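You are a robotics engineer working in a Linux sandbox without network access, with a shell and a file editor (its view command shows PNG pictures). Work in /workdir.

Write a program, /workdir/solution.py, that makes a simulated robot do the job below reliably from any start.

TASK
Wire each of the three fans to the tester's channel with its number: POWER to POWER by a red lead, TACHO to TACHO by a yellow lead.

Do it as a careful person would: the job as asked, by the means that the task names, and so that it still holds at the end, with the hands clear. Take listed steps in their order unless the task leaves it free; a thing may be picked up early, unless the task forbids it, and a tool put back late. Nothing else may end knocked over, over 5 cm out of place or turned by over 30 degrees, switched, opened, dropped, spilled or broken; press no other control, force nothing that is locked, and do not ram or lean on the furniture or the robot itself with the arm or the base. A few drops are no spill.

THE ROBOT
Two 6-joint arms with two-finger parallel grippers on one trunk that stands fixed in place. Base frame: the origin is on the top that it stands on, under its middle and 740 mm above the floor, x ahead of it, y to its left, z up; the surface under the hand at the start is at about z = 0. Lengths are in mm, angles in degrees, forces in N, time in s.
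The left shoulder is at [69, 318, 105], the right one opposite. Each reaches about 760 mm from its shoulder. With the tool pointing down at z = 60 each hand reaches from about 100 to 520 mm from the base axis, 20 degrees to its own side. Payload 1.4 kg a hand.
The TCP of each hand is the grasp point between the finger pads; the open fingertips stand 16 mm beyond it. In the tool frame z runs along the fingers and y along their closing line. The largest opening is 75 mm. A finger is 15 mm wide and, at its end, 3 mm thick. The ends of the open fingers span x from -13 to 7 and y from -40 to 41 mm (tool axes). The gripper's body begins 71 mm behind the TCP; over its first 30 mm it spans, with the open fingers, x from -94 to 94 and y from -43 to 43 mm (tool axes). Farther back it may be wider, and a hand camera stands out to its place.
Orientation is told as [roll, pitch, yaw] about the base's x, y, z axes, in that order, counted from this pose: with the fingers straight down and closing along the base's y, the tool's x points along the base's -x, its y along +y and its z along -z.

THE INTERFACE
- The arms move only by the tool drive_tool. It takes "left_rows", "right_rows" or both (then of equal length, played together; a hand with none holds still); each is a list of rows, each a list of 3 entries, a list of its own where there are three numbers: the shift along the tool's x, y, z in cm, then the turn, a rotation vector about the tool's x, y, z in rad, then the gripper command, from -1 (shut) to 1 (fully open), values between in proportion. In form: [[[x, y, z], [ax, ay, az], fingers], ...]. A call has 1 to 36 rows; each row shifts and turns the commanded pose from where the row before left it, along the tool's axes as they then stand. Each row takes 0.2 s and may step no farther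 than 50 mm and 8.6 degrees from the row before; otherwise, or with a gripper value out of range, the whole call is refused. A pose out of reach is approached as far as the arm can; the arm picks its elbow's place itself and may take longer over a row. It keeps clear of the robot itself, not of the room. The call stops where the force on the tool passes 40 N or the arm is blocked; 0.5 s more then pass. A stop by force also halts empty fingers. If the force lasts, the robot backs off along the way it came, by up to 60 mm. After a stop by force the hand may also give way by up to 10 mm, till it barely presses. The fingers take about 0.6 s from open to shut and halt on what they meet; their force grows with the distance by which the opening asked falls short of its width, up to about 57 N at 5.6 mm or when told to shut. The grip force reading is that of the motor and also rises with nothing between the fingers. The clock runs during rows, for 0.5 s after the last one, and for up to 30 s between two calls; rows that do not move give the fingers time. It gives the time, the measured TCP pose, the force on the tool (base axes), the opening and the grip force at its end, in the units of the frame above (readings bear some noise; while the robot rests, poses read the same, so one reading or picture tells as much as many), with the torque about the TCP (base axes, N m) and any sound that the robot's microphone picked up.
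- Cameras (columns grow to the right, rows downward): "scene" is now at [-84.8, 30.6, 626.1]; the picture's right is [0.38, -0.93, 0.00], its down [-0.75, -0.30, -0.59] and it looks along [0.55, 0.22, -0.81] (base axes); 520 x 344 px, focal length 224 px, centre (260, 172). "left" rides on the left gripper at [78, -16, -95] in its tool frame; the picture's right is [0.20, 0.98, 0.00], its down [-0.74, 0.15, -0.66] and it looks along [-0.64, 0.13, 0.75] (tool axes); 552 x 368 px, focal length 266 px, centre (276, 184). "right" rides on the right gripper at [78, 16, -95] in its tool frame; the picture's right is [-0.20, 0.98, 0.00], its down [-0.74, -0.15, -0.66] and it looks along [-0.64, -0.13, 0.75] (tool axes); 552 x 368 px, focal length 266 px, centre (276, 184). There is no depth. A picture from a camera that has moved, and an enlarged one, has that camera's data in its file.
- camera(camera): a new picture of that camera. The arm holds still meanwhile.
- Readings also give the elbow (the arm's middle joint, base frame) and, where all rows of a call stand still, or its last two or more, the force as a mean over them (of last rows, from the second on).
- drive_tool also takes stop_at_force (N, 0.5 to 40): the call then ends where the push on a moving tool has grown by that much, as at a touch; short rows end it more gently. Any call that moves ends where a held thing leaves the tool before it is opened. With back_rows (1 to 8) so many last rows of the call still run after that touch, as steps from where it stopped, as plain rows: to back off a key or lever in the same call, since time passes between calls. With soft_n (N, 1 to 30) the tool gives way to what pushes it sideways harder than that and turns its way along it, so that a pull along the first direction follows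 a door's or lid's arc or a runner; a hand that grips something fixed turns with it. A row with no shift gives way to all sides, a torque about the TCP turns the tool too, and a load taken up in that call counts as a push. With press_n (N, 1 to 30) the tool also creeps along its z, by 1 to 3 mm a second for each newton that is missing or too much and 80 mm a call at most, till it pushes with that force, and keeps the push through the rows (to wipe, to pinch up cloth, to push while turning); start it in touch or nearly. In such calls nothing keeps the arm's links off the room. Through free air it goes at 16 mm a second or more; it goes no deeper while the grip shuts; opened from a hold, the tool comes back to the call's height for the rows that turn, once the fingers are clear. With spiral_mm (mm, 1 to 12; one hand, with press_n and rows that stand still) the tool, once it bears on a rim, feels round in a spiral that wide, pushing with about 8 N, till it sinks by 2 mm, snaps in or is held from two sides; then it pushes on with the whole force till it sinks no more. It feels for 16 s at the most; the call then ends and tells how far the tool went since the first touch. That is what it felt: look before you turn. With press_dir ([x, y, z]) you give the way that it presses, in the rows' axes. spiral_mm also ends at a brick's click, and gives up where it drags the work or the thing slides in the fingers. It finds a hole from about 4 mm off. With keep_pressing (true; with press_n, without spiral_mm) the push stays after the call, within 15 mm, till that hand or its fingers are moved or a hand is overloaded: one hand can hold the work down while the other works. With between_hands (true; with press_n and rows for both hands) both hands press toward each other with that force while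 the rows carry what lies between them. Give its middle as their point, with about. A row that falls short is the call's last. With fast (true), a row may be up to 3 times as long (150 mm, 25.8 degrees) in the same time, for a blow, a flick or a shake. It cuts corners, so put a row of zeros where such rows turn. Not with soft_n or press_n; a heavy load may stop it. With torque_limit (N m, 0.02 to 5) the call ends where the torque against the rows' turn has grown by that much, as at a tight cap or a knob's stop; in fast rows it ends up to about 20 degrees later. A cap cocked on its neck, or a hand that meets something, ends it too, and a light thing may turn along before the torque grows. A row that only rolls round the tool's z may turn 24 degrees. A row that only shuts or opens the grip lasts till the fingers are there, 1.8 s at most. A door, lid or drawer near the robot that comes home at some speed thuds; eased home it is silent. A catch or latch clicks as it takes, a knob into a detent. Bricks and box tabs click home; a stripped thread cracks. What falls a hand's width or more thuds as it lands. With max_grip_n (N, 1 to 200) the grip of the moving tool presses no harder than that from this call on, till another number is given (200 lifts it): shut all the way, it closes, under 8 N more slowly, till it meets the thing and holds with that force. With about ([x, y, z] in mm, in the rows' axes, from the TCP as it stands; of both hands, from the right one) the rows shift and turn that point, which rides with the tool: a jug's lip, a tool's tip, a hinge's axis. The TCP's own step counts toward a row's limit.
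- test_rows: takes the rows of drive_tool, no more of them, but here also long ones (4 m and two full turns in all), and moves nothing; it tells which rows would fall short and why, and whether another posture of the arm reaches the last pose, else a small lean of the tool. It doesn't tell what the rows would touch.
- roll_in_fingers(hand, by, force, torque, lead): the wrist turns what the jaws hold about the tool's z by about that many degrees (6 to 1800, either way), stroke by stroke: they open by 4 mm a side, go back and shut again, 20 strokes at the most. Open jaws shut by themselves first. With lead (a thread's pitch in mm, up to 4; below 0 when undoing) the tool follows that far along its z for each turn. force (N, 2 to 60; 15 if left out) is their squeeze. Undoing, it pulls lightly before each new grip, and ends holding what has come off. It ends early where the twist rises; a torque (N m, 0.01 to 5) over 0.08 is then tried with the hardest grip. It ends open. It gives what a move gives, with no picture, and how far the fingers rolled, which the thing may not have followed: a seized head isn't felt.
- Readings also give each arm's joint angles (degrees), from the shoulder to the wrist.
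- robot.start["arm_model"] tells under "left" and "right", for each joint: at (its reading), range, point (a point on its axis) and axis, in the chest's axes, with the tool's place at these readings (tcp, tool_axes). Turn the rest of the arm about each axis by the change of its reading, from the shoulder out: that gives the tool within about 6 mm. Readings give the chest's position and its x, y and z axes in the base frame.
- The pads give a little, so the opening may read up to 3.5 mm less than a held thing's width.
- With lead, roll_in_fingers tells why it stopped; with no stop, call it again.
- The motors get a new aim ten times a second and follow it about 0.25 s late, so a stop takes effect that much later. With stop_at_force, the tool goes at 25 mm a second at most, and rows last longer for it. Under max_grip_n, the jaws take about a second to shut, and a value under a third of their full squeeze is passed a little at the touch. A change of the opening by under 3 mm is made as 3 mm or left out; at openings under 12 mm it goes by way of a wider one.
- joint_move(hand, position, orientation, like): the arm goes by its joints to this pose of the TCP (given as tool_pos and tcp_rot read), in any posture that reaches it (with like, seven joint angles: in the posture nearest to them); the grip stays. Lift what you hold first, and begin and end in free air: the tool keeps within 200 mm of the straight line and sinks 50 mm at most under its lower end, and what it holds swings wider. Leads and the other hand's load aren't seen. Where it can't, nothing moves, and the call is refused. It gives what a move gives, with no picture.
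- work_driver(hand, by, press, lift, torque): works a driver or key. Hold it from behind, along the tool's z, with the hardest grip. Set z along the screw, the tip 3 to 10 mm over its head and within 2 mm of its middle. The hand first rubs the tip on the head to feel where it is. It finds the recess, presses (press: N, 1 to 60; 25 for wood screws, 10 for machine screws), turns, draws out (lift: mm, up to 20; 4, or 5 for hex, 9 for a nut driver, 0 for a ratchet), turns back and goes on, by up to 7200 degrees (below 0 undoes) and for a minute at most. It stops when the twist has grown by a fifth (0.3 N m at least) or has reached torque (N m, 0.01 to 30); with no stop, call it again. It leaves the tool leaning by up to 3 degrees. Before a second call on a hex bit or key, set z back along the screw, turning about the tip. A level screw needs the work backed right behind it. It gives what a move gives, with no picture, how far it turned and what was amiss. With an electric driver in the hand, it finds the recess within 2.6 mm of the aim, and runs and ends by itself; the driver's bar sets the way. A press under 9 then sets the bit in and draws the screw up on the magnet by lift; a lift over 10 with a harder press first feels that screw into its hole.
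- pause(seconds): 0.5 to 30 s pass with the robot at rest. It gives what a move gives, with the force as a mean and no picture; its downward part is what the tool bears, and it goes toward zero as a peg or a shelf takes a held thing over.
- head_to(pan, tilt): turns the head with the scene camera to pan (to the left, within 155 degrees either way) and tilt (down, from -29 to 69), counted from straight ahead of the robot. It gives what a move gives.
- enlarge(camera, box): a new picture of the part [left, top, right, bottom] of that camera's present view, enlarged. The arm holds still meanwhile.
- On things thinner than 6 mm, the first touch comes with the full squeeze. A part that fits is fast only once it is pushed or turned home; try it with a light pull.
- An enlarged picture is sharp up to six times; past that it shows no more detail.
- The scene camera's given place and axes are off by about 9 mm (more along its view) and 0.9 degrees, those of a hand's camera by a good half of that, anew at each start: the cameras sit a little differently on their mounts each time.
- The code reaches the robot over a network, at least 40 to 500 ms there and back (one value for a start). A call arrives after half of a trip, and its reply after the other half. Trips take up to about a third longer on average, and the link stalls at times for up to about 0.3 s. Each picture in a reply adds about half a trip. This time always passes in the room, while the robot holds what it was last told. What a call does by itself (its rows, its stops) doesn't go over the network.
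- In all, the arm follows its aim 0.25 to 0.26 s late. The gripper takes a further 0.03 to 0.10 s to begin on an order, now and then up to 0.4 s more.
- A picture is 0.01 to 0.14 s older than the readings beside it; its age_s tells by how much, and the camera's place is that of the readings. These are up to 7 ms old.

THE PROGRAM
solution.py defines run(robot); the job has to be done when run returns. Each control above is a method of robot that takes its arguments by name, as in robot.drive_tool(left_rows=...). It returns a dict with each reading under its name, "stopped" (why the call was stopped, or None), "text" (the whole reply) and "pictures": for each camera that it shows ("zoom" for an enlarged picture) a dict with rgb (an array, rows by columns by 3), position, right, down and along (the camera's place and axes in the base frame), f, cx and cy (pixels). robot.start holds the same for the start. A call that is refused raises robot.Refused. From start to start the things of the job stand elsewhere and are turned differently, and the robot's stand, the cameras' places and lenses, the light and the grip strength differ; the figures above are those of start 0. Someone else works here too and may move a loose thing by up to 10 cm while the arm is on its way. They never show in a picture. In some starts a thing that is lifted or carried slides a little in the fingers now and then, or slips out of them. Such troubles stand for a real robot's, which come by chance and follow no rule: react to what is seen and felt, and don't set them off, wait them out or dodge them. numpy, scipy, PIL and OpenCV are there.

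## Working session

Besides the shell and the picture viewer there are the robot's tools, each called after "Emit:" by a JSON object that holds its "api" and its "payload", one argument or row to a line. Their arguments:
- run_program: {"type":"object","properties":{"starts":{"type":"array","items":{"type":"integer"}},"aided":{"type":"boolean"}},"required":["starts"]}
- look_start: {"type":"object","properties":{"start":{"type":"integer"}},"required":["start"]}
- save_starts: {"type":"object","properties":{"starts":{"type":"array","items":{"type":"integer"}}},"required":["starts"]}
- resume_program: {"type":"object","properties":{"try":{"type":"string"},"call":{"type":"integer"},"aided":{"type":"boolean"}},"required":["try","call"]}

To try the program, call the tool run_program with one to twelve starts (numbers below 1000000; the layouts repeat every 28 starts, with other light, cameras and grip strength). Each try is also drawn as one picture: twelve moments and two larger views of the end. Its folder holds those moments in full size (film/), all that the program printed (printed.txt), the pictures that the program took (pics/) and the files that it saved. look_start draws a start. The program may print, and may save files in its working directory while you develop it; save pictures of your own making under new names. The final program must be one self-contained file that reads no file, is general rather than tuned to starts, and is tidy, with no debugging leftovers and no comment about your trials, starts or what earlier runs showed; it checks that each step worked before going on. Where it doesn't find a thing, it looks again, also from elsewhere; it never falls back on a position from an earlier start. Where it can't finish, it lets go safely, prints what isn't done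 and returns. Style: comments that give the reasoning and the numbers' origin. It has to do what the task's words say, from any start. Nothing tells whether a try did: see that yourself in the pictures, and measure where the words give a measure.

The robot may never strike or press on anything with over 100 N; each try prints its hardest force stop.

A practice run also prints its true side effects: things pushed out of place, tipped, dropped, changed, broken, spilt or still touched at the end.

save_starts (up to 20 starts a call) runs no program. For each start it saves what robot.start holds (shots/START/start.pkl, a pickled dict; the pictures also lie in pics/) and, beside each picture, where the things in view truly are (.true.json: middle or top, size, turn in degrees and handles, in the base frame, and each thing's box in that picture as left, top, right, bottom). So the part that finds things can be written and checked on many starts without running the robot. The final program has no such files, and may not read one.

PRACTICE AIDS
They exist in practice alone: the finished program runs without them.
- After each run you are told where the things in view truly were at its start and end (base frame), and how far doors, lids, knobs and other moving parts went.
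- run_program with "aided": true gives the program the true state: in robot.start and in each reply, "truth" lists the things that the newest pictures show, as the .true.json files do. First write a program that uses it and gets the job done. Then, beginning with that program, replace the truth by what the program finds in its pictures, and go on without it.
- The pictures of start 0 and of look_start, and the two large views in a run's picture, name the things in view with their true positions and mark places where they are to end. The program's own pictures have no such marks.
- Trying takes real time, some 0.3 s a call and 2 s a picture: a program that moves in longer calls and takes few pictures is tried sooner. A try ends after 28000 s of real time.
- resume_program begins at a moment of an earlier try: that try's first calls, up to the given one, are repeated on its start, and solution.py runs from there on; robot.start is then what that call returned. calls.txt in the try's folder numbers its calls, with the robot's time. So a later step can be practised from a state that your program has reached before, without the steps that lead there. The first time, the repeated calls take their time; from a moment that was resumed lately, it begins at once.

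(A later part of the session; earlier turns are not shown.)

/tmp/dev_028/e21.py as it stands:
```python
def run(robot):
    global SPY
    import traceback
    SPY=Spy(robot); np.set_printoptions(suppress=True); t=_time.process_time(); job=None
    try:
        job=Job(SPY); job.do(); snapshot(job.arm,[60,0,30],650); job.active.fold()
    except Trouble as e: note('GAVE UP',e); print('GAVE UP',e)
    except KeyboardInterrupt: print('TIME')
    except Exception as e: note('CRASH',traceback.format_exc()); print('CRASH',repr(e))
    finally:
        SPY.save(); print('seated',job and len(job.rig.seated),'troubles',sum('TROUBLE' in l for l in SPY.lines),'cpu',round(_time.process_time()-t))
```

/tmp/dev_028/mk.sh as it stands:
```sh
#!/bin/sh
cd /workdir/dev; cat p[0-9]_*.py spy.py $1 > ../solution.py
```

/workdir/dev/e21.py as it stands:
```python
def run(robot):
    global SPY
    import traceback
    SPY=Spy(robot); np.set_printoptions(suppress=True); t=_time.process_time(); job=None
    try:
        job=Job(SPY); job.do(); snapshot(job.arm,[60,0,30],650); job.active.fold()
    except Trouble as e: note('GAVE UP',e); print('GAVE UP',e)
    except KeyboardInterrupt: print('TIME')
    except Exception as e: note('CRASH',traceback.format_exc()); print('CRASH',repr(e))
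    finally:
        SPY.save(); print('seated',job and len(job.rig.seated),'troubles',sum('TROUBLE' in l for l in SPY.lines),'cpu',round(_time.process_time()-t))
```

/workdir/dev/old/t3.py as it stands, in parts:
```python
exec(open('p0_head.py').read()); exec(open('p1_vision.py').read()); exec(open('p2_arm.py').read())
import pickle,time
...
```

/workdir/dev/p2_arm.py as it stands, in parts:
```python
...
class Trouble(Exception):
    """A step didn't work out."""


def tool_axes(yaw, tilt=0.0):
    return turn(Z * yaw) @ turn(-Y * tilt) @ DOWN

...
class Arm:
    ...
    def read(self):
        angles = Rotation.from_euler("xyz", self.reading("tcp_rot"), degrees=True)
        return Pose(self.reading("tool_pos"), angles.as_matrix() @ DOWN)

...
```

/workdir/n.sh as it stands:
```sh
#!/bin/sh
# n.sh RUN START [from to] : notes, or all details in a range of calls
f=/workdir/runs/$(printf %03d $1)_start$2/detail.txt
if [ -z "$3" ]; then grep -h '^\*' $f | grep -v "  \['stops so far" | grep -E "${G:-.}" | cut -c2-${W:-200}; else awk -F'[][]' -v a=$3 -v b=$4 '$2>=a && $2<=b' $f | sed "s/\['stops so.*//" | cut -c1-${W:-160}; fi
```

Emit:
{"api": "run_program", "payload": {
  "starts": [1,4,5,7,11,12,13,15,16,18,19,20]
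}}

```text
start 1: the program ran to its end; ended at 1209 s after 657 calls; force stops 0; side effects: none; picture: runs/030_start1/film.png
truly, at the start (base frame, mm): red test lead middle [283.0, 603.0, 3.0]; red plug middle [263.0, 501.0, 7.0], turned -77.0 degrees; red plug middle [311.0, 503.0, 7.0], turned -77.0 degrees; red test lead middle [428.0, -173.0, 3.0]; red plug middle [371.0, -88.0, 7.0], turned -71.0 degrees; red plug middle [416.0, -71.0, 7.0], turned -31.0 degrees; red test lead middle [523.0, 589.0, 3.0]; red plug middle [498.0, 488.0, 7.0], turned -80.0 degrees; red plug middle [546.0, 488.0, 7.0], turned -80.0 degrees; yellow test lead middle [205.0, -162.0, 3.0]; yellow plug middle [202.0, -57.0, 7.0], turned -100.0 degrees; yellow plug middle [249.0, -67.0, 7.0], turned -107.0 degrees; yellow test lead middle [404.0, 528.0, 3.0]; yellow plug middle [376.0, 426.0, 7.0], turned -87.0 degrees; yellow plug middle [424.0, 424.0, 7.0], turned 88.0 degrees; yellow test lead middle [486.0, -129.0, 3.0]
truly, at the end (base frame, mm): red test lead middle [131.0, 232.0, 10.0]; red plug middle [215.0, 304.0, 7.0], turned 130.0 degrees; red plug middle [186.0, 294.0, 7.0], turned -40.0 degrees; red test lead middle [376.0, 93.0, 93.0]; red plug middle [418.0, 86.0, 60.0], turned -2.0 degrees; red plug middle [278.0, 121.0, 60.0], turned -92.0 degrees; red test lead middle [378.0, 348.0, 78.0]; red plug middle [418.0, 356.0, 60.0], turned 160.0 degrees; yellow test lead middle [359.0, 154.0, 140.0]; yellow plug middle [417.0, 169.0, 57.0], turned -2.0 degrees; yellow plug middle [277.0, 169.0, 57.0], turned 180.0 degrees; yellow test lead middle [359.0, 273.0, 70.0]; yellow plug middle [417.0, 304.0, 57.0], turned -158.0 degrees; yellow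 test lead middle [384.0, 39.0, 79.0]; yellow plug middle [417.0, 34.0, 57.0], turned -2.0 degrees; yellow plug middle [277.0, 69.0, 57.0], turned -81.0 degrees
CRASH NameError("name 'SETBACKS' is not defined")
seated 10 troubles 0 cpu 45

start 4: the program ran to its end; ended at 215 s after 96 calls; force stops 0; side effects: ri red0 b is still touched; picture: runs/030_start4/film.png
truly, at the start (base frame, mm): red test lead middle [127.0, 548.0, 3.0]; red plug middle [90.0, 451.0, 7.0], turned -87.0 degrees; red plug middle [138.0, 445.0, 7.0], turned -86.0 degrees; red test lead middle [303.0, -116.0, 3.0]; red plug middle [282.0, -15.0, 7.0], turned -88.0 degrees; red plug middle [330.0, -17.0, 7.0], turned -75.0 degrees; red test lead middle [465.0, 561.0, 3.0]; yellow test lead middle [157.0, -106.0, 3.0]; yellow plug middle [131.0, -4.0, 7.0], turned -87.0 degrees; yellow plug middle [179.0, -3.0, 7.0], turned -95.0 degrees; yellow test lead middle [354.0, 652.0, 3.0]; yellow plug middle [294.0, 565.0, 7.0], turned -106.0 degrees; yellow test lead middle [469.0, -102.0, 3.0]; yellow plug middle [490.0, 2.0, 7.0], turned -113.0 degrees; yellow plug middle [533.0, -18.0, 7.0], turned -120.0 degrees; yellow run-in bench bin middle [655.0, -340.0, 50.0], turned -93.0 degrees
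truly, at the end (base frame, mm): red test lead middle [371.0, 349.0, 93.0]; red plug middle [366.0, 271.0, 60.0], turned -180.0 degrees; red plug middle [266.0, 387.0, 56.0], turned -1.0 degrees; red test lead middle [303.0, -116.0, 3.0]; red plug middle [282.0, -15.0, 7.0], turned -88.0 degrees; red plug middle [330.0, -17.0, 7.0], turned -75.0 degrees; red test lead middle [465.0, 561.0, 3.0]; red plug middle [502.0, 464.0, 7.0], turned -45.0 degrees; red plug middle [542.0, 491.0, 7.0], turned -45.0 degrees; yellow test lead middle [157.0, -106.0, 3.0]; yellow plug middle [131.0, -4.0, 7.0], turned -87.0 degrees; yellow plug middle [179.0, -3.0, 7.0], turned -95.0 degrees; yellow test lead middle [354.0, 652.0, 3.0]; yellow plug middle [294.0, 565.0, 7.0], turned -106.0 degrees; yellow plug middle [339.0, 548.0, 7.0], turned -121.0 degrees; yellow test lead middle [469.0, -102.0, 3.0]
CRASH NameError("name 'SETBACKS' is not defined")
seated 1 troubles 0 cpu 7

start 5: the program ran to its end; ended at 171 s after 81 calls; force stops 0; side effects: none; picture: runs/030_start5/film.png
truly, at the start (base frame, mm): red test lead middle [182.0, 52.0, 5.0]; red plug middle [130.0, -44.0, 7.0], turned 77.0 degrees; red plug middle [179.0, -45.0, 7.0], turned -111.0 degrees; red test lead middle [298.0, -640.0, 3.0]; red plug middle [328.0, -541.0, 7.0], turned -116.0 degrees; red plug middle [369.0, -565.0, 7.0], turned -103.0 degrees; red test lead middle [522.0, 53.0, 3.0]; red plug middle [468.0, -36.0, 7.0], turned -98.0 degrees; red plug middle [514.0, -50.0, 7.0], turned -97.0 degrees; yellow test lead middle [108.0, -649.0, 3.0]; yellow plug middle [135.0, -547.0, 7.0], turned -116.0 degrees; yellow plug middle [177.0, -570.0, 7.0], turned -124.0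 degrees; yellow test lead middle [263.0, 44.0, 5.0]; yellow plug middle [289.0, -58.0, 7.0], turned -138.0 degrees; yellow plug middle [333.0, -37.0, 7.0], turned 170.0 degrees; yellow test lead middle [525.0, -621.0, 3.0]
truly, at the end (base frame, mm): red test lead middle [368.0, -172.0, 64.0]; red plug middle [367.0, -279.0, 59.0], turned -180.0 degrees; red plug middle [268.0, -54.0, 9.0], turned -42.0 degrees; red test lead middle [298.0, -640.0, 3.0]; red test lead middle [522.0, 53.0, 3.0]; red plug middle [468.0, -36.0, 7.0], turned -98.0 degrees; red plug middle [514.0, -50.0, 7.0], turned -97.0 degrees; yellow test lead middle [108.0, -649.0, 3.0]; yellow plug middle [135.0, -547.0, 7.0], turned -116.0 degrees; yellow plug middle [177.0, -570.0, 7.0], turned -124.0 degrees; yellow test lead middle [205.0, -15.0, 19.0]; yellow plug middle [284.0, -83.0, 7.0], turned -126.0 degrees; yellow plug middle [302.0, -43.0, 9.0], turned -106.0 degrees
CRASH NameError("name 'SETBACKS' is not defined")
seated 1 troubles 0 cpu 7

start 7: the program ran to its end; ended at 1463 s after 649 calls; force stops 0; side effects: ri yellow2 b is still touched; picture: runs/030_start7/film.png
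truly, at the start (base frame, mm): red test lead middle [190.0, 28.0, 3.0]; red plug middle [198.0, -75.0, 7.0], turned -62.0 degrees; red plug middle [244.0, -60.0, 7.0], turned -61.0 degrees; red test lead middle [310.0, -655.0, 3.0]; red plug middle [237.0, -583.0, 7.0], turned -53.0 degrees; red plug middle [277.0, -557.0, 7.0], turned -41.0 degrees; red test lead middle [507.0, 30.0, 3.0]; red plug middle [454.0, -59.0, 7.0], turned -97.0 degrees; red plug middle [500.0, -73.0, 7.0], turned -96.0 degrees; yellow test lead middle [137.0, -541.0, 3.0]; yellow plug middle [200.0, -457.0, 7.0], turned -119.0 degrees; yellow test lead middle [357.0, 47.0, 3.0]; yellow plug middle [329.0, -54.0, 7.0], turned -87.0 degrees; yellow plug middle [377.0, -56.0, 7.0], turned -102.0 degrees; yellow test lead middle [430.0, -683.0, 3.0]; yellow plug middle [440.0, -578.0, 7.0], turned -107.0 degrees
truly, at the end (base frame, mm): red test lead middle [354.0, -266.0, 145.0]; red plug middle [416.0, -279.0, 60.0], turned -179.0 degrees; red plug middle [277.0, -279.0, 59.0], turned 0.0 degrees; red test lead middle [379.0, -404.0, 80.0]; red plug middle [417.0, -413.0, 60.0], turned 0.0 degrees; red plug middle [277.0, -379.0, 60.0], turned -90.0 degrees; red test lead middle [379.0, -153.0, 81.0]; red plug middle [418.0, -144.0, 60.0], turned 161.0 degrees; red plug middle [276.0, -179.0, 60.0], turned -100.0 degrees; yellow test lead middle [370.0, -356.0, 74.0]; yellow plug middle [417.0, -331.0, 57.0], turned -1.0 degrees; yellow plug middle [277.0, -331.0, 57.0], turned 179.0 degrees; yellow test lead middle [360.0, -202.0, 132.0]; yellow plug middle [417.0, -196.0, 57.0], turned -156.0 degrees; yellow plug middle [277.0, -231.0, 57.0], turned -99.0 degrees; yellow test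 lead middle [369.0, -458.0, 86.0]
CRASH NameError("name 'SETBACKS' is not defined")
seated 11 troubles 0 cpu 35

start 11: the program ran to its end; ended at 1157 s after 607 calls; force stops 0; side effects: none; picture: runs/030_start11/film.png
truly, at the start (base frame, mm): red test lead middle [251.0, 535.0, 3.0]; red plug middle [179.0, 461.0, 7.0], turned -110.0 degrees; red plug middle [221.0, 437.0, 7.0], turned -109.0 degrees; red test lead middle [394.0, -171.0, 3.0]; red plug middle [361.0, -73.0, 7.0], turned -81.0 degrees; red plug middle [409.0, -69.0, 7.0], turned -68.0 degrees; red test lead middle [471.0, 562.0, 3.0]; red plug middle [436.0, 465.0, 7.0], turned -86.0 degrees; red plug middle [484.0, 460.0, 7.0], turned -85.0 degrees; yellow test lead middle [169.0, -101.0, 3.0]; yellow plug middle [205.0, -2.0, 7.0], turned -122.0 degrees; yellow plug middle [245.0, -29.0, 7.0], turned -129.0 degrees; yellow test lead middle [337.0, 521.0, 3.0]; yellow plug middle [291.0, 426.0, 7.0], turned -97.0 degrees; yellow plug middle [337.0, 415.0, 7.0], turned -112.0 degrees; yellow test lead middle [474.0, -139.0, 3.0]
truly, at the end (base frame, mm): red test lead middle [370.0, 244.0, 70.0]; red plug middle [417.0, 221.0, 59.0], turned -180.0 degrees; red plug middle [277.0, 221.0, 59.0], turned -1.0 degrees; red test lead middle [368.0, 87.0, 92.0]; red plug middle [417.0, 86.0, 59.0], turned -11.0 degrees; red plug middle [278.0, 121.0, 60.0], turned -91.0 degrees; red test lead middle [377.0, 345.0, 76.0]; red plug middle [418.0, 356.0, 60.0], turned 161.0 degrees; red plug middle [277.0, 321.0, 59.0], turned -119.0 degrees; yellow test lead middle [372.0, 131.0, 109.0]; yellow plug middle [417.0, 169.0, 57.0], turned 0.0 degrees; yellow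 plug middle [277.0, 169.0, 57.0], turned 179.0 degrees; yellow test lead middle [377.0, 300.0, 77.0]; yellow plug middle [417.0, 304.0, 57.0], turned -180.0 degrees; yellow plug middle [277.0, 269.0, 57.0], turned -90.0 degrees; yellow test lead middle [380.0, 43.0, 80.0]
seated 12 troubles 0 cpu 35

start 12: the program ran to its end; ended at 746 s after 376 calls; force stops 0; side effects: ri red2 b is still touched; ri red2 is still touched; picture: runs/030_start12/film.png
truly, at the start (base frame, mm): red test lead middle [239.0, 417.0, 3.0]; red plug middle [170.0, 340.0, 7.0], turned -109.0 degrees; red plug middle [212.0, 317.0, 7.0], turned -108.0 degrees; red test lead middle [347.0, -157.0, 3.0]; red plug middle [354.0, -54.0, 7.0], turned -103.0 degrees; red plug middle [400.0, -68.0, 7.0], turned -90.0 degrees; red test lead middle [455.0, 576.0, 3.0]; red plug middle [491.0, 479.0, 7.0], turned -46.0 degrees; red plug middle [531.0, 506.0, 7.0], turned -45.0 degrees; yellow test lead middle [242.0, -197.0, 3.0]; yellow plug middle [257.0, -93.0, 7.0], turned -110.0 degrees; yellow plug middle [301.0, -110.0, 7.0], turned -117.0 degrees; yellow test lead middle [345.0, 592.0, 3.0]; yellow plug middle [374.0, 491.0, 7.0], turned -55.0 degrees; yellow plug middle [416.0, 514.0, 7.0], turned -71.0 degrees; yellow test lead middle [566.0, -163.0, 3.0]
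truly, at the end (base frame, mm): red test lead middle [368.0, 244.0, 71.0]; red plug middle [417.0, 221.0, 60.0], turned 179.0 degrees; red plug middle [276.0, 221.0, 60.0], turned 0.0 degrees; red test lead middle [347.0, -157.0, 3.0]; red plug middle [354.0, -54.0, 7.0], turned -103.0 degrees; red plug middle [400.0, -68.0, 7.0], turned -90.0 degrees; red test lead middle [371.0, 366.0, 76.0]; red plug middle [417.0, 356.0, 60.0], turned 180.0 degrees; red plug middle [276.0, 332.0, 72.0], turned 0.0 degrees; yellow test lead middle [242.0, -197.0, 3.0]; yellow plug middle [257.0, -93.0, 7.0], turned -110.0 degrees; yellow plug middle [301.0, -110.0, 7.0], turned -117.0 degrees; yellow test lead middle [360.0, 305.0, 101.0]; yellow plug middle [417.0, 304.0, 57.0], turned -178.0 degrees; yellow plug middle [277.0, 269.0, 57.0], turned -100.0 degrees; yellow test lead middle [566.0, -163.0, 3.0]
CRASH NameError("name 'SETBACKS' is not defined")
seated 5 troubles 0 cpu 19

start 13: the program ran to its end; ended at 796 s after 324 calls; force stops 0; side effects: none; picture: runs/030_start13/film.png
truly, at the start (base frame, mm): red test lead middle [301.0, 586.0, 3.0]; red test lead middle [315.0, -133.0, 3.0]; red plug middle [336.0, -32.0, 7.0], turned -111.0 degrees; red plug middle [379.0, -52.0, 7.0], turned -98.0 degrees; red test lead middle [494.0, 563.0, 3.0]; red plug middle [494.0, 460.0, 7.0], turned -66.0 degrees; yellow test lead middle [212.0, -104.0, 3.0]; yellow plug middle [165.0, -10.0, 7.0], turned -75.0 degrees; yellow plug middle [212.0, 1.0, 7.0], turned -83.0 degrees; yellow test lead middle [392.0, 536.0, 3.0]; yellow plug middle [377.0, 431.0, 7.0], turned -80.0 degrees; yellow plug middle [424.0, 435.0, 7.0], turned -95.0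 degrees; yellow test lead middle [520.0, -117.0, 3.0]; yellow plug middle [562.0, -21.0, 7.0], turned -125.0 degrees; yellow plug middle [600.0, -49.0, 7.0], turned -132.0 degrees; blue run-in bench bin middle [705.0, -225.0, 50.0], turned -88.0 degrees
truly, at the end (base frame, mm): red test lead middle [369.0, 76.0, 80.0]; red plug middle [418.0, 86.0, 60.0], turned 179.0 degrees; red plug middle [277.0, 121.0, 60.0], turned -81.0 degrees; red test lead middle [315.0, -127.0, 3.0]; red plug middle [341.0, -25.0, 7.0], turned 70.0 degrees; red plug middle [376.0, -47.0, 7.0], turned -126.0 degrees; red test lead middle [375.0, 191.0, 80.0]; red plug middle [417.0, 220.0, 60.0], turned -179.0 degrees; red plug middle [278.0, 221.0, 60.0], turned 0.0 degrees; yellow test lead middle [212.0, -104.0, 3.0]; yellow plug middle [165.0, -10.0, 7.0], turned -75.0 degrees; yellow plug middle [212.0, 1.0, 7.0], turned -83.0 degrees; yellow test lead middle [370.0, 213.0, 114.0]; yellow plug middle [277.0, 169.0, 57.0], turned 180.0 degrees; yellow plug middle [417.0, 169.0, 60.0], turned 177.0 degrees; yellow test lead middle [520.0, -117.0, 3.0]
CRASH NameError("name 'SETBACKS' is not defined")
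seated 6 troubles 0 cpu 23

start 15: the program ran to its end; ended at 861 s after 454 calls; force stops 0; side effects: none; picture: runs/030_start15/film.png
truly, at the start (base frame, mm): red test lead middle [100.0, -53.0, 3.0]; red plug middle [107.0, -156.0, 7.0], turned -62.0 degrees; red plug middle [153.0, -141.0, 7.0], turned -62.0 degrees; red test lead middle [554.0, -413.0, 3.0]; red plug middle [485.0, -336.0, 7.0], turned -58.0 degrees; red plug middle [527.0, -313.0, 7.0], turned -45.0 degrees; red test lead middle [238.0, 197.0, 3.0]; red plug middle [316.0, 130.0, 7.0], turned -17.0 degrees; red plug middle [338.0, 173.0, 7.0], turned -16.0 degrees; yellow test lead middle [549.0, -527.0, 3.0]; yellow plug middle [453.0, -483.0, 7.0], turned -36.0 degrees; yellow plug middle [482.0, -445.0, 7.0], turned -44.0 degrees; yellow test lead middle [101.0, 75.0, 3.0]; yellow plug middle [150.0, -19.0, 7.0], turned -44.0 degrees; yellow plug middle [186.0, 12.0, 7.0], turned -59.0 degrees; yellow test lead middle [644.0, -383.0, 3.0]
truly, at the end (base frame, mm): red test lead middle [364.0, -129.0, 78.0]; red plug middle [421.0, -115.0, 60.0], turned -135.0 degrees; red plug middle [322.0, -214.0, 60.0], turned 45.0 degrees; red test lead middle [573.0, -240.0, 42.0]; red plug middle [545.0, -373.0, 9.0], turned 162.0 degrees; red plug middle [516.0, -211.0, 60.0], turned 45.0 degrees; red test lead middle [323.0, -77.0, 128.0]; red plug middle [326.0, -19.0, 60.0], turned -146.0 degrees; red plug middle [251.0, -143.0, 60.0], turned -55.0 degrees; yellow test lead middle [430.0, -210.0, 141.0]; yellow plug middle [458.0, -151.0, 57.0], turned 44.0 degrees; yellow plug middle [359.0, -250.0, 57.0], turned -136.0 degrees; yellow test lead middle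 [318.0, -88.0, 71.0]; yellow plug middle [363.0, -56.0, 58.0], turned -112.0 degrees; yellow plug middle [288.0, -179.0, 57.0], turned -45.0 degrees; yellow test lead middle [644.0, -383.0, 3.0]
CRASH NameError("name 'SETBACKS' is not defined")
seated 9 troubles 0 cpu 25

start 16: the program ran to its end; ended at 534 s after 247 calls; force stops 0; side effects: ri red2 a is still touched; picture: runs/030_start16/film.png
truly, at the start (base frame, mm): red test lead middle [215.0, 90.0, 3.0]; red plug middle [220.0, -14.0, 7.0], turned -64.0 degrees; red plug middle [266.0, 0.0, 7.0], turned -63.0 degrees; red test lead middle [285.0, -647.0, 3.0]; red plug middle [274.0, -545.0, 7.0], turned -93.0 degrees; red plug middle [321.0, -550.0, 7.0], turned -80.0 degrees; red test lead middle [457.0, 41.0, 3.0]; red plug middle [448.0, -61.0, 7.0], turned -59.0 degrees; red plug middle [496.0, -54.0, 7.0], turned -12.0 degrees; yellow test lead middle [178.0, -596.0, 3.0]; yellow plug middle [174.0, -491.0, 7.0], turned -99.0 degrees; yellow plug middle [221.0, -500.0, 7.0], turned -107.0 degrees; yellow test lead middle [386.0, 114.0, 3.0]; yellow plug middle [359.0, 13.0, 7.0], turned -100.0 degrees; yellow plug middle [401.0, 9.0, 7.0], turned -102.0 degrees; yellow test lead middle [490.0, -649.0, 3.0]
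truly, at the end (base frame, mm): red test lead middle [354.0, -264.0, 142.0]; red plug middle [417.0, -279.0, 60.0], turned -179.0 degrees; red plug middle [277.0, -279.0, 60.0], turned 0.0 degrees; red test lead middle [285.0, -647.0, 3.0]; red plug middle [274.0, -545.0, 7.0], turned -93.0 degrees; red plug middle [321.0, -550.0, 7.0], turned -80.0 degrees; red test lead middle [343.0, -77.0, 66.0]; red plug middle [299.0, -161.0, 148.0], turned -174.0 degrees; red plug middle [252.0, 30.0, 7.0], turned -132.0 degrees; yellow plug middle [221.0, -500.0, 7.0], turned -107.0 degrees; yellow test lead middle [351.0, -210.0, 140.0]; yellow plug middle [417.0, -196.0, 57.0], turned -169.0 degrees; yellow plug middle [277.0, -231.0, 57.0], turned -89.0 degrees; yellow test lead middle [490.0, -649.0, 3.0]; yellow plug middle [483.0, -544.0, 7.0], turned -97.0 degrees; yellow plug middle [530.0, -551.0, 7.0], turned -105.0 degrees
CRASH NameError("name 'SETBACKS' is not defined")
seated 4 troubles 0 cpu 14

start 18: the program ran to its end; ended at 1160 s after 535 calls; force stops 0; side effects: none; picture: runs/030_start18/film.png
truly, at the start (base frame, mm): red test lead middle [206.0, 446.0, 3.0]; red plug middle [150.0, 360.0, 7.0], turned -99.0 degrees; red plug middle [195.0, 344.0, 7.0], turned -99.0 degrees; red test lead middle [409.0, -151.0, 3.0]; red plug middle [360.0, -60.0, 7.0], turned -71.0 degrees; red plug middle [407.0, -48.0, 7.0], turned -58.0 degrees; red test lead middle [544.0, 545.0, 3.0]; red plug middle [538.0, 441.0, 7.0], turned -69.0 degrees; yellow test lead middle [213.0, -142.0, 3.0]; yellow plug middle [257.0, -46.0, 7.0], turned -126.0 degrees; yellow plug middle [294.0, -76.0, 7.0], turned -133.0 degrees; yellow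 test lead middle [405.0, 521.0, 3.0]; yellow plug middle [328.0, 449.0, 7.0], turned -119.0 degrees; yellow plug middle [368.0, 422.0, 7.0], turned -134.0 degrees; yellow test lead middle [537.0, -162.0, 3.0]; yellow plug middle [531.0, -57.0, 7.0], turned -98.0 degrees
truly, at the end (base frame, mm): red plug middle [416.0, 221.0, 60.0], turned -179.0 degrees; red plug middle [276.0, 221.0, 60.0], turned -1.0 degrees; red test lead middle [368.0, 84.0, 76.0]; red plug middle [417.0, 86.0, 60.0], turned -1.0 degrees; red plug middle [276.0, 121.0, 60.0], turned -81.0 degrees; yellow test lead middle [359.0, 152.0, 139.0]; yellow plug middle [417.0, 169.0, 57.0], turned -2.0 degrees; yellow plug middle [277.0, 169.0, 57.0], turned 179.0 degrees; yellow test lead middle [334.0, -4.0, 38.0]; yellow plug middle [260.0, -85.0, 11.0], turned -41.0 degrees; yellow plug middle [273.0, -57.0, 7.0], turned -46.0 degrees
CRASH NameError("name 'SETBACKS' is not defined")
seated 10 troubles 0 cpu 32

start 19: the program ran to its end; ended at 1262 s after 620 calls; force stops 1, the hardest at 40 N; side effects: none; picture: runs/030_start19/film.png
truly, at the start (base frame, mm): red test lead middle [140.0, 81.0, 4.0]; red plug middle [138.0, -22.0, 7.0], turned -24.0 degrees; red plug middle [184.0, -12.0, 7.0], turned 74.0 degrees; red test lead middle [627.0, -415.0, 3.0]; red plug middle [544.0, -353.0, 7.0], turned -46.0 degrees; red plug middle [581.0, -322.0, 7.0], turned -33.0 degrees; red test lead middle [228.0, 217.0, 3.0]; red plug middle [272.0, 123.0, 7.0], turned -41.0 degrees; red plug middle [310.0, 153.0, 7.0], turned -41.0 degrees; yellow test lead middle [456.0, -520.0, 3.0]; yellow plug middle [384.0, -443.0, 7.0], turned -58.0 degrees; yellow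 plug middle [426.0, -419.0, 7.0], turned -66.0 degrees; yellow test lead middle [155.0, 103.0, 5.0]; yellow plug middle [220.0, 18.0, 7.0], turned -39.0 degrees; yellow plug middle [248.0, 57.0, 7.0], turned -101.0 degrees; yellow test lead middle [721.0, -346.0, 3.0]
truly, at the end (base frame, mm): red test lead middle [363.0, -119.0, 107.0]; red plug middle [422.0, -115.0, 60.0], turned -135.0 degrees; red plug middle [323.0, -213.0, 59.0], turned 45.0 degrees; red test lead middle [480.0, -242.0, 92.0]; red plug middle [394.0, -284.0, 60.0], turned -37.0 degrees; red test lead middle [307.0, -51.0, 80.0]; red plug middle [326.0, -19.0, 59.0], turned -145.0 degrees; red plug middle [251.0, -143.0, 60.0], turned -55.0 degrees; yellow test lead middle [416.0, -198.0, 148.0]; yellow plug middle [458.0, -152.0, 57.0], turned 40.0 degrees; yellow plug middle [359.0, -250.0, 58.0], turned -137.0 degrees; yellow test lead middle [320.0, -91.0, 105.0]; yellow plug middle [363.0, -56.0, 57.0], turned -133.0 degrees; yellow plug middle [289.0, -179.0, 57.0], turned -46.0 degrees; yellow test lead middle [538.0, -307.0, 90.0]; yellow plug middle [430.0, -321.0, 58.0], turned -138.0 degrees
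seated 12 troubles 0 cpu 35

start 20: the program ran to its end; ended at 796 s after 407 calls; force stops 0; side effects: ri red1 a is still touched; picture: runs/030_start20/film.png
truly, at the start (base frame, mm): red test lead middle [284.0, 83.0, 3.0]; red plug middle [205.0, 17.0, 7.0], turned -115.0 degrees; red plug middle [244.0, -12.0, 7.0], turned -116.0 degrees; red test lead middle [316.0, -610.0, 5.0]; red plug middle [303.0, -511.0, 7.0], turned -15.0 degrees; red plug middle [351.0, -511.0, 7.0], turned 24.0 degrees; red test lead middle [526.0, 59.0, 3.0]; red plug middle [467.0, -26.0, 7.0], turned -101.0 degrees; red plug middle [512.0, -43.0, 7.0], turned -101.0 degrees; yellow test lead middle [250.0, -644.0, 4.0]; yellow plug middle [176.0, -565.0, 7.0], turned 28.0 degrees; yellow plug middle [219.0, -548.0, 7.0], turned -56.0 degrees; yellow test lead middle [314.0, 10.0, 3.0]; yellow plug middle [300.0, -97.0, 7.0], turned 61.0 degrees; yellow plug middle [341.0, -72.0, 7.0], turned -126.0 degrees; yellow test lead middle [509.0, -720.0, 3.0]
truly, at the end (base frame, mm): red test lead middle [368.0, -249.0, 80.0]; red plug middle [417.0, -279.0, 60.0], turned -179.0 degrees; red plug middle [276.0, -279.0, 60.0], turned -9.0 degrees; red test lead middle [212.0, -563.0, 18.0]; red plug middle [283.0, -498.0, 7.0], turned -51.0 degrees; red plug middle [304.0, -519.0, 8.0], turned -64.0 degrees; red test lead middle [380.0, -153.0, 82.0]; red plug middle [418.0, -144.0, 60.0], turned 163.0 degrees; red plug middle [276.0, -179.0, 59.0], turned -99.0 degrees; yellow test lead middle [369.0, -353.0, 69.0]; yellow plug middle [417.0, -331.0, 57.0], turned 0.0 degrees; yellow test lead middle [368.0, -185.0, 73.0]; yellow plug middle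 [417.0, -196.0, 57.0], turned -178.0 degrees; yellow plug middle [277.0, -231.0, 57.0], turned -9.0 degrees; yellow test lead middle [509.0, -720.0, 3.0]
CRASH NameError("name 'SETBACKS' is not defined")
seated 8 troubles 0 cpu 25
```

```bash
cd /workdir/dev; python3 - <<'E'
s=open('p2_arm.py').read()
s=s.replace('''    """A step didn't work out."""
''','''    """A step didn't work out."""


SETBACKS = (Trouble, ValueError, cv2.error)
''')
open('p2_arm.py','w').write(s)
E
sh mk.sh e21.py; python3 names.py ../solution.py; cd ..; for s in 1 4 5 7 12 13 15 16 18 20; do echo "== $s"; grep -h -m1 -E "Trouble: |Error: " runs/030_start$s/detail.txt | cut -c1-200; grep -h '^\*\|^\[' runs/030_start$s/detail.txt | grep -v "orient" | tail -7 | head -6 | cut -c1-210; done
```

```text
undefined set()
unused ['run']
== 1
<run_path>.Trouble: the arm was stopped
[653] drive l t1206.4 [-106.   84.   67.] yaw -118 tilt -28 F[-0.1, -0.3, 0.7] w39.8   
[654] relocate r(-100,96,14)@50q95
*[654] grasp r(-100,96,14)@50q95 yaw -120 tilt/lean [-28.  -3.] cost 23
*[655] drive l t1207.7 [-106.   85.   66.] yaw -118 tilt -28 F[0.8, -0.4, 0.2] w39.8   ["left hand out of reach, approached as far as the arm can=row 2 (row 2: the arm would meet the robot's body; short by 6.0 
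[656] relocate r(-99,96,14)@50q95
*[657] drive l t1209.0 [-106.   85.   64.] yaw -118 tilt -28 F[0.2, -0.6, 1.1] w29.6   ["left hand out of reach, approached as far as the arm can=row 2 (row 2: the arm would meet the robot's body; short by 5.0 
== 4
<run_path>.Trouble: the arm was stopped
[91] drive l t205.6 [ 46. 139.  50.] yaw 0 tilt 34 F[0.0, 0.2, -0.2] w13.6   
[92] drive l t206.9 [ 46. 139.  48.] yaw 0 tilt 34 F[0.7, 0.1, 0.3] w13.8 {'max_grip_n': 2}  
[93] drive l t209.6 [ 42. 143.  59.] yaw -1 tilt 33 F[1.0, -0.1, -2.0] w13.8   
[94] drive l t211.9 [ 39. 143.  62.] yaw -1 tilt 33 F[4.3, -0.7, 0.3] w13.8   
[95] drive l t214.0 [ 37. 144.  63.] yaw -1 tilt 32 F[3.9, 0.1, 1.5] w13.8   
*[96] drive l t215.2 [ 37. 144.  63.] yaw -1 tilt 32 F[4.1, 0.0, 2.5] w13.8   ["left hand out of reach, approached as far as the arm can=row 3 (row 3: the arm would meet the robot's body; short by 4.0 mm and 1.
== 5
<run_path>.Trouble: missed the red plug
[77] drive r t160.5 [ 32. 247.  35.] yaw -47 tilt -7 F[-0.7, -1.6, -0.2] w30.1   
[78] drive r t162.6 [ 33. 248.  18.] yaw -47 tilt -7 F[1.2, 0.3, 4.5] w30.1   
[78] descended [-1.  -0.8 -1.9 -0.1  0.3 -0. ]
[79] drive r t168.3 [ 32. 247.  18.] yaw -47 tilt -8 F[-0.9, -0.3, 4.7] w23.8 {'max_grip_n': 20}  
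[80] drive r t170.0 [ 31. 245.  24.] yaw -47 tilt -7 F[0.2, 0.5, -1.4] w23.4   
[81] drive r t171.0 [ 32. 246.  26.] yaw -47 tilt -7 F[1.0, 0.8, -0.6] w29.7   
== 7
<run_path>.Trouble: the plug doesn't go into TACHO of channel 3
[642] drive r t1435.9 [ -20. -126.   82.] yaw 0 tilt 31 F[-0.5, 1.7, -0.4] w12.9   
[644] drive r t1454.4 [ -19. -128.   76.] yaw 6 tilt 38 F[-1.1, -0.8, 11.1] w12.9 {'press_n': 25, 'spiral_mm': 4}  ['the right tool went since the first touch=[1.3, -0.3, -3.1]']
[645] drive r t1456.7 [ -19. -128.   76.] yaw 6 tilt 38 F[-0.8, -1.0, 5.5] w12.9 {'press_n': 1}  
*[646] insert ('tester', 3, 'yellow') yaw 0 tip [-0.1 -0.1  2.2] 0.1 188 -> [ 6.9 -4.1  0.1] False
[647] drive r t1461.1 [ -38. -116.   88.] yaw 1 tilt 32 F[0.2, 0.4, -1.3] w12.9   
[649] hold [-6.8 -0.1 28.5] 31 0.98
== 12
<run_path>.Trouble: the arm was stopped
[367] drive l t738.1 [-18. 145.  95.] yaw -0 tilt 30 F[0.5, 0.9, 0.8] w12.8   
[368] hold [-3.9  0.2 30.7] 30 0.85
[370] drive l t740.8 [-19. 146.  82.] yaw -0 tilt 30 F[0.0, 0.7, 0.7] w12.8   
[372] drive l t742.5 [-18. 146.  82.] yaw 0 tilt 30 F[0.1, 0.9, 1.4] w12.8   
*[374] drive l t744.3 [-18. 137.  82.] yaw 0 tilt 30 F[1.1, 0.8, 0.9] w12.8   ["left hand out of reach, approached as far as the arm can=row 4 (row 4: the arm would meet the robot's body; short by 6.0 mm and 0.
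*[376] drive l t745.5 [-18. 137.  81.] yaw 0 tilt 30 F[0.8, 2.0, 0.6] w12.8   ["left hand out of reach, approached as far as the arm can=row 1 (row 1: the arm would meet the robot's body; short by 3.0 mm and 0.
== 13
<run_path>.Trouble: the yellow plug isn't where it was seen
*[318] insert ('tester', 3, 'red') yaw 10 tip [ 0.2 -0.5  3.2] 0.4 372 -> [ 0.1 -0.  -9.6] True
[319] drive l t779.4 [-14. -76.  69.] yaw 9 tilt 25 F[-0.2, -0.3, -0.2] w26.0   
[320] drive l t783.1 [-59. -83. 136.] yaw 9 tilt 24 F[-0.2, 0.4, -1.7] w26.0   
[322] drive l t792.3 [220. 303. 168.] yaw 87 tilt -8 F[6.6, 5.0, 3.6] w40.0   
[323] drive l t795.2 [150. 255.  63.] yaw 92 tilt -20 F[2.3, 2.1, 0.6] w40.0   
[324] relocate y(158,242,7)@-85q0
== 15
<run_path>.Trouble: missed the red plug
[450] drive r t854.1 [  41. -225.   40.] yaw 15 tilt 6 F[-2.0, 0.5, -0.2] w29.6   
[451] drive r t856.1 [  47. -233.   37.] yaw 16 tilt 6 F[-0.6, -0.4, 4.7] w29.6   
[451] descended [ -5.5   7.9 -14.1   2.4   1.8   0.4]
[452] drive r t858.1 [  44. -230.   28.] yaw 16 tilt 6 F[2.6, 0.4, 3.3] w0.0 {'max_grip_n': 20}  
[453] drive r t859.6 [  40. -226.   30.] yaw 16 tilt 5 F[0.2, -0.2, -0.1] w0.0   
[454] drive r t860.6 [  41. -226.   30.] yaw 16 tilt 5 F[0.7, 0.0, -0.4] w30.0   
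== 16
<run_path>.Trouble: lost sight of the red plug in the fingers
[242] hold [-13.6  -0.1  21.9] 8 0.18
[243] drive r t528.9 [ 40. 143. 110.] yaw 0 tilt 19 F[0.4, -0.1, -0.9] w13.1   
[244] hold [-24.5   0.2  11.9] -62 0.33
[245] drive r t531.6 [ 25. 143. 130.] yaw 0 tilt 19 F[0.2, -0.5, -2.2] w13.1   
[246] hold [-12.6  -0.   -0.4] 163 0.31
[247] drive r t534.3 [ 10. 142. 151.] yaw 0 tilt 19 F[0.4, 0.0, -0.3] w13.1   
== 18
<run_path>.Trouble: missed the yellow plug
[531] drive l t1149.2 [ -17. -276.   40.] yaw 46 tilt -7 F[-0.3, -0.3, 0.3] w29.8   
[532] drive l t1151.4 [ -17. -277.   21.] yaw 46 tilt -7 F[-1.3, 1.3, 1.9] w29.9   
[532] descended [-0.6  1.1 -0.5  0.2  0.2 -0.1]
[533] drive l t1157.1 [ -17. -277.   21.] yaw 46 tilt -7 F[-1.1, 2.1, 0.9] w16.2 {'max_grip_n': 20}  
[534] drive l t1158.9 [ -17. -276.   27.] yaw 46 tilt -7 F[-1.2, -0.5, -0.7] w16.2   
[535] drive l t1160.0 [ -17. -275.   27.] yaw 46 tilt -7 F[-0.7, 0.8, -1.1] w30.2   
== 20
<run_path>.Trouble: missed the red plug
[403] drive r t788.7 [  12. -213.   36.] yaw -155 tilt -26 F[-1.7, -1.8, 1.2] w30.0   
[404] drive r t790.8 [  16. -212.   34.] yaw -154 tilt -29 F[-3.9, 1.2, 10.8] w30.0   
[404] descended [ -4.   -0.3 -17.7   0.    2.9   0.3]
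[405] drive r t793.2 [  24. -211.   33.] yaw -153 tilt -32 F[-0.9, -0.4, 7.5] w0.0 {'max_grip_n': 20}  
[406] drive r t794.9 [  21. -212.   35.] yaw -153 tilt -29 F[1.2, -0.1, 2.0] w0.0   
[407] drive r t795.9 [  19. -215.   33.] yaw -154 tilt -28 F[0.1, 0.1, 0.6] w30.0   
```

```bash
cd /workdir; cat ls.py; W=170 ./n.sh 30 5 55 81 | grep -v orient; W=170 ./n.sh 30 15 436 454 | grep -v orient;  W=170 ./n.sh 30 20 388 407 | grep -v orient
```

```text
# ls.py RUN  START:call,call,a-b[ START:...]  cols scale ; call "s" = all scene snapshots, "e" = last snapshot
import os; os.path.exists('/workdir/view/a.png') and os.remove('/workdir/view/a.png')
exec(open('/workdir/dev/lib.py').read())
n=int(sys.argv[1]); ims=[]; cols=int(sys.argv[-2]); sc=float(sys.argv[-1])
for spec in sys.argv[2:-2]:
    ss,calls=spec.split(':')
    for s in ([ss] if ss else sorted(int(d.split('start')[1]) for d in glob.glob(f'/workdir/runs/{n:03d}_start*'))):
        L=log(n,s)
        for c in calls.split(','):
            if c=='s': P=[p for p in L if p['cam']=='scene']
            elif c=='e': P=[p for p in L if p['cam']=='scene'][-1:]
            elif '-' in c: a,b=map(int,c.split('-')); P=[p for p in L if a<=p['n']<=b]
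            else: P=[p for p in L if p['n']>=int(c)][:1]
            ims+=[tile(p['rgb'],f"s{s} [{p['n']}]",sc) for p in P]
sheet(ims,cols); print(len(ims))
[55] drive r t128.8 [129.  27.  77.] yaw 0 tilt 12 F[-0.2, 0.3, 0.2] w25.9   
[56] drive r t132.3 [ 85.  27. 143.] yaw 0 tilt 11 F[0.1, 0.2, -0.9] w25.9   
[57] drive r t138.1 [ 64. 159. 213.] yaw -82 tilt -14 F[0.1, -0.8, 0.3] w74.9   
[59] doubt -0.22 r(179,-12,38)@-32/s21r6q41
[60] doubt 0.64 r(208,104,32)@-70/s33r-11q34
[61] doubt 0.55 r(182,66,72)@-171/s-63r7q32
[62] drive r t146.1 [ 68. 136. 199.] yaw 2 tilt 12 F[-0.4, -0.7, -1.5] w74.9   
[64] doubt 0.58 r(213,-3,37)@31/s39r-22q15
[65] doubt 0.4 r(210,-4,28)@155/s-1r31q40
[66] doubt 0.6 r(185,66,62)@139/s-33r-32q30
[67] doubt 0.47 r(219,4,36)@168/s-36r-8q37
[68] doubt 0.58 r(163,148,75)@163/s-33r42q45
[69] doubt 0.6 r(186,91,72)@-171/s-45r8q31
[70] doubt 0.56 r(241,107,10)@-105q35
[71] doubt 0.87 r(211,169,12)@180q0
*[71] survey 2 [r(40,256,7)@134q100, y(53,226,7)@-37q100, r(243,271,7)@-109q98]
[72] drive r t154.6 [ 48. 250.  63.] yaw -46 tilt -10 F[0.7, -0.4, 0.8] w39.9   
[73] relocate r(34,254,8)@131q92
*[73] grasp r(34,254,8)@131q92 yaw -48 tilt/lean [-8.  3.] cost 23
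[74] drive r t157.3 [ 36. 251.  37.] yaw -48 tilt -8 F[2.6, 0.8, -0.1] w39.9   
[75] relocate r(34,254,10)@132q98
[76] drive r t159.2 [ 33. 247.  36.] yaw -48 tilt -7 F[1.9, 1.2, 0.8] w30.1   
[77] drive r t160.5 [ 32. 247.  35.] yaw -47 tilt -7 F[-0.7, -1.6, -0.2] w30.1   
[78] drive r t162.6 [ 33. 248.  18.] yaw -47 tilt -7 F[1.2, 0.3, 4.5] w30.1   
[78] descended [-1.  -0.8 -1.9 -0.1  0.3 -0. ]
[79] drive r t168.3 [ 32. 247.  18.] yaw -47 tilt -8 F[-0.9, -0.3, 4.7] w23.8 {'max_grip_n': 20}  
[80] drive r t170.0 [ 31. 245.  24.] yaw -47 tilt -7 F[0.2, 0.5, -1.4] w23.4   
[81] drive r t171.0 [ 32. 246.  26.] yaw -47 tilt -7 F[1.0, 0.8, -0.6] w29.7   
*[81] CRASH Traceback (most recent call last):
    job=Job(SPY); job.do(); snapshot(job.arm,[60,0,30],650); job.active.fold()
[436] drive r t832.5 [  82. -110.  139.] yaw -0 tilt 24 F[3.4, -0.3, 1.2] w26.1   
[437] drive r t838.5 [  84. -153.  214.] yaw 65 tilt -27 F[2.0, 1.1, 0.6] w74.9   
[439] doubt 1.18 r(187,93,10)@-170q13
[440] doubt 0.6 r(140,70,60)@97/s41r-30q42
[441] doubt 0.67 r(203,-133,58)@145/s-47r-43q38
[442] doubt 0.82 r(227,-159,12)@-120q0
*[442] survey 1 [r(40,-229,9)@-156q76, y(176,-243,8)@62q100, y(134,-221,8)@62q100]
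[443] drive r t844.4 [  41. -225.   66.] yaw 25 tilt -1 F[-0.3, -0.2, 1.3] w39.8   
[444] relocate r(40,-230,12)@-154/s-1r-41q92
[445] drive r t848.5 [  35. -215.   64.] yaw 16 tilt 4 F[-0.6, -0.4, 1.6] w39.8   
[446] relocate r(41,-230,10)@-154/s-1r-41q92
*[446] grasp r(41,-230,10)@-154/s-1r-41q92 yaw 16 tilt/lean [  5. -31.] cost 64
[447] drive r t851.0 [  40. -219.   40.] yaw 16 tilt 5 F[0.6, 0.8, 0.9] w39.8   
[448] relocate r(41,-231,10)@-154/s-1r-41q92
[449] drive r t853.0 [  41. -224.   40.] yaw 15 tilt 5 F[-2.1, -0.5, -0.4] w29.6   
[450] drive r t854.1 [  41. -225.   40.] yaw 15 tilt 6 F[-2.0, 0.5, -0.2] w29.6   
[451] drive r t856.1 [  47. -233.   37.] yaw 16 tilt 6 F[-0.6, -0.4, 4.7] w29.6   
[451] descended [ -5.5   7.9 -14.1   2.4   1.8   0.4]
[452] drive r t858.1 [  44. -230.   28.] yaw 16 tilt 6 F[2.6, 0.4, 3.3] w0.0 {'max_grip_n': 20}  
[453] drive r t859.6 [  40. -226.   30.] yaw 16 tilt 5 F[0.2, -0.2, -0.1] w0.0   
[454] drive r t860.6 [  41. -226.   30.] yaw 16 tilt 5 F[0.7, 0.0, -0.4] w30.0   
*[454] CRASH Traceback (most recent call last):
[388] drive r t761.5 [-10. -26.  87.] yaw 0 tilt 15 F[0.8, -0.4, -0.8] w12.9   
[390] drive r t763.1 [-10. -26.  87.] yaw 1 tilt 15 F[0.3, 1.0, 0.2] w12.9   
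[392] drive r t767.2 [-10. -26.  69.] yaw 0 tilt 15 F[0.4, -0.8, 1.7] w12.9 {'press_n': 25, 'spiral_mm': 4} stopped in row 10 (right hand): it sank and bears again, or is
*[393] insert ('tester', 2, 'yellow') yaw 0 tip [ 0.4 -0.1  1.9] 0.2 338 -> [  1.5  -0.1 -15.3] True
[394] drive r t768.6 [-10. -26.  67.] yaw 0 tilt 15 F[-0.1, 0.3, -2.0] w26.1   
[395] drive r t772.0 [-54. -27. 135.] yaw 0 tilt 15 F[1.0, 0.3, -1.1] w26.1   
[397] drive r t780.4 [  12. -208.  176.] yaw -144 tilt -27 F[0.6, 2.1, -0.4] w40.2   
[398] drive r t783.5 [   9. -214.   57.] yaw -147 tilt -27 F[0.2, 0.3, 0.6] w40.2   
[399] relocate r(22,-218,11)@24q100
*[399] grasp r(22,-218,11)@24q100 yaw -155 tilt/lean [-26.   2.] cost 24
[400] drive r t785.7 [  12. -221.   40.] yaw -155 tilt -27 F[0.3, -0.7, -0.2] w40.2   
[401] relocate r(22,-218,11)@24q100
[402] drive r t787.5 [  12. -213.   36.] yaw -155 tilt -27 F[-0.1, -1.3, 0.3] w30.0   
[403] drive r t788.7 [  12. -213.   36.] yaw -155 tilt -26 F[-1.7, -1.8, 1.2] w30.0   
[404] drive r t790.8 [  16. -212.   34.] yaw -154 tilt -29 F[-3.9, 1.2, 10.8] w30.0   
[404] descended [ -4.   -0.3 -17.7   0.    2.9   0.3]
[405] drive r t793.2 [  24. -211.   33.] yaw -153 tilt -32 F[-0.9, -0.4, 7.5] w0.0 {'max_grip_n': 20}  
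[406] drive r t794.9 [  21. -212.   35.] yaw -153 tilt -29 F[1.2, -0.1, 2.0] w0.0   
[407] drive r t795.9 [  19. -215.   33.] yaw -154 tilt -28 F[0.1, 0.1, 0.6] w30.0   
*[407] CRASH Traceback (most recent call last):
```

```bash
cd /workdir; python3 ls.py 30 5:73,75 15:446,448 20:399,401 18:526,528 16:242,244,246 7:649 4 0.7; W=170 ./n.sh 30 16 218 247 | grep -v orient; grep -E "relocate|grasp" runs/030_start18/detail.txt | tail -4
```

```text
12
[218] drive r t474.7 [ 38. 142.  87.] yaw 0 tilt 29 F[-0.7, -0.1, -0.5] w13.4   
[220] drive r t477.9 [ 41. 142.  65.] yaw -1 tilt 32 F[-0.7, 0.4, 6.4] w13.4   
[221] drive r t479.0 [ 42. 142.  64.] yaw -1 tilt 32 F[0.1, 0.4, 3.0] w13.9 {'max_grip_n': 2}  
[222] drive r t481.4 [ 37. 141.  53.] yaw -0 tilt 27 F[0.9, 0.8, 0.1] w13.9   
[223] drive r t483.9 [ 37. 141.  52.] yaw -0 tilt 14 F[2.3, -0.2, -0.8] w13.9   
[224] drive r t486.0 [ 35. 140.  54.] yaw -0 tilt 13 F[3.2, -0.3, -1.1] w13.9   
[225] drive r t488.8 [ 33. 141.  55.] yaw 1 tilt -3 F[3.5, -0.8, 1.4] w13.9   
[226] drive r t489.9 [ 33. 141.  55.] yaw 1 tilt -3 F[2.6, 0.7, 2.4] w13.1 {'max_grip_n': 60}  
[227] drive r t494.6 [ 54. 141.  95.] yaw 0 tilt 19 F[1.7, 0.0, 1.1] w13.1   
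[228] hold [ 6.4 -0.1  8.5] 93 1.0
*[228] push y 140.0 p0 65 tilt -5 [-1.  1.  2.] [32. -4. -8.] -> [ 6. -0.  8.] 93
[229] drive r t498.2 [ 43. 141.  70.] yaw 0 tilt 37 F[2.1, 1.0, 0.0] w13.1   
[231] drive r t501.4 [ 41. 140.  40.] yaw -0 tilt 38 F[-0.3, -0.5, 0.6] w13.1   
[232] drive r t503.0 [ 41. 140.  40.] yaw -1 tilt 39 F[-0.2, 0.1, 0.2] w13.8 {'max_grip_n': 2}  
[233] drive r t506.1 [ 38. 141.  58.] yaw -1 tilt 37 F[0.6, 0.2, -1.7] w13.8   
[234] drive r t508.4 [ 31. 141.  62.] yaw -1 tilt 35 F[1.5, 0.7, 1.0] w13.8   
[235] drive r t511.6 [ 31. 142.  56.] yaw 1 tilt 15 F[-0.2, 0.1, 3.1] w13.9   
[236] drive r t515.0 [ 33. 142.  51.] yaw 0 tilt -9 F[2.5, 0.6, 3.6] w13.9   
[237] drive r t516.8 [ 33. 142.  51.] yaw 0 tilt -10 F[1.6, 0.1, 1.2] w13.9   
[238] drive r t518.7 [ 33. 142.  51.] yaw -0 tilt -10 F[2.7, 1.3, -0.7] w13.9   
[239] drive r t520.4 [ 33. 141.  52.] yaw -0 tilt -10 F[2.5, 1.2, -2.0] w13.9   
[240] drive r t521.5 [ 33. 142.  52.] yaw -0 tilt -10 F[3.4, 1.1, -1.2] w13.1 {'max_grip_n': 60}  
[241] drive r t526.1 [ 54. 143.  93.] yaw 0 tilt 19 F[1.0, 0.3, 0.3] w13.1   
[242] hold [-13.6  -0.1  21.9] 8 0.18
[243] drive r t528.9 [ 40. 143. 110.] yaw 0 tilt 19 F[0.4, -0.1, -0.9] w13.1   
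[244] hold [-24.5   0.2  11.9] -62 0.33
[245] drive r t531.6 [ 25. 143. 130.] yaw 0 tilt 19 F[0.2, -0.5, -2.2] w13.1   
[246] hold [-12.6  -0.   -0.4] 163 0.31
[247] drive r t534.3 [ 10. 142. 151.] yaw 0 tilt 19 F[0.4, 0.0, -0.3] w13.1   
*[247] CRASH Traceback (most recent call last):
[452] relocate r(41,-224,7)@-156q100
[527] relocate y(-19,-278,12)@-132/s21r-2q92
*[527] grasp y(-19,-278,12)@-132/s21r-2q92 yaw 47 tilt/lean [-7. -1.] cost 18
[529] relocate y(-19,-278,13)@-133/s29r9q84
```

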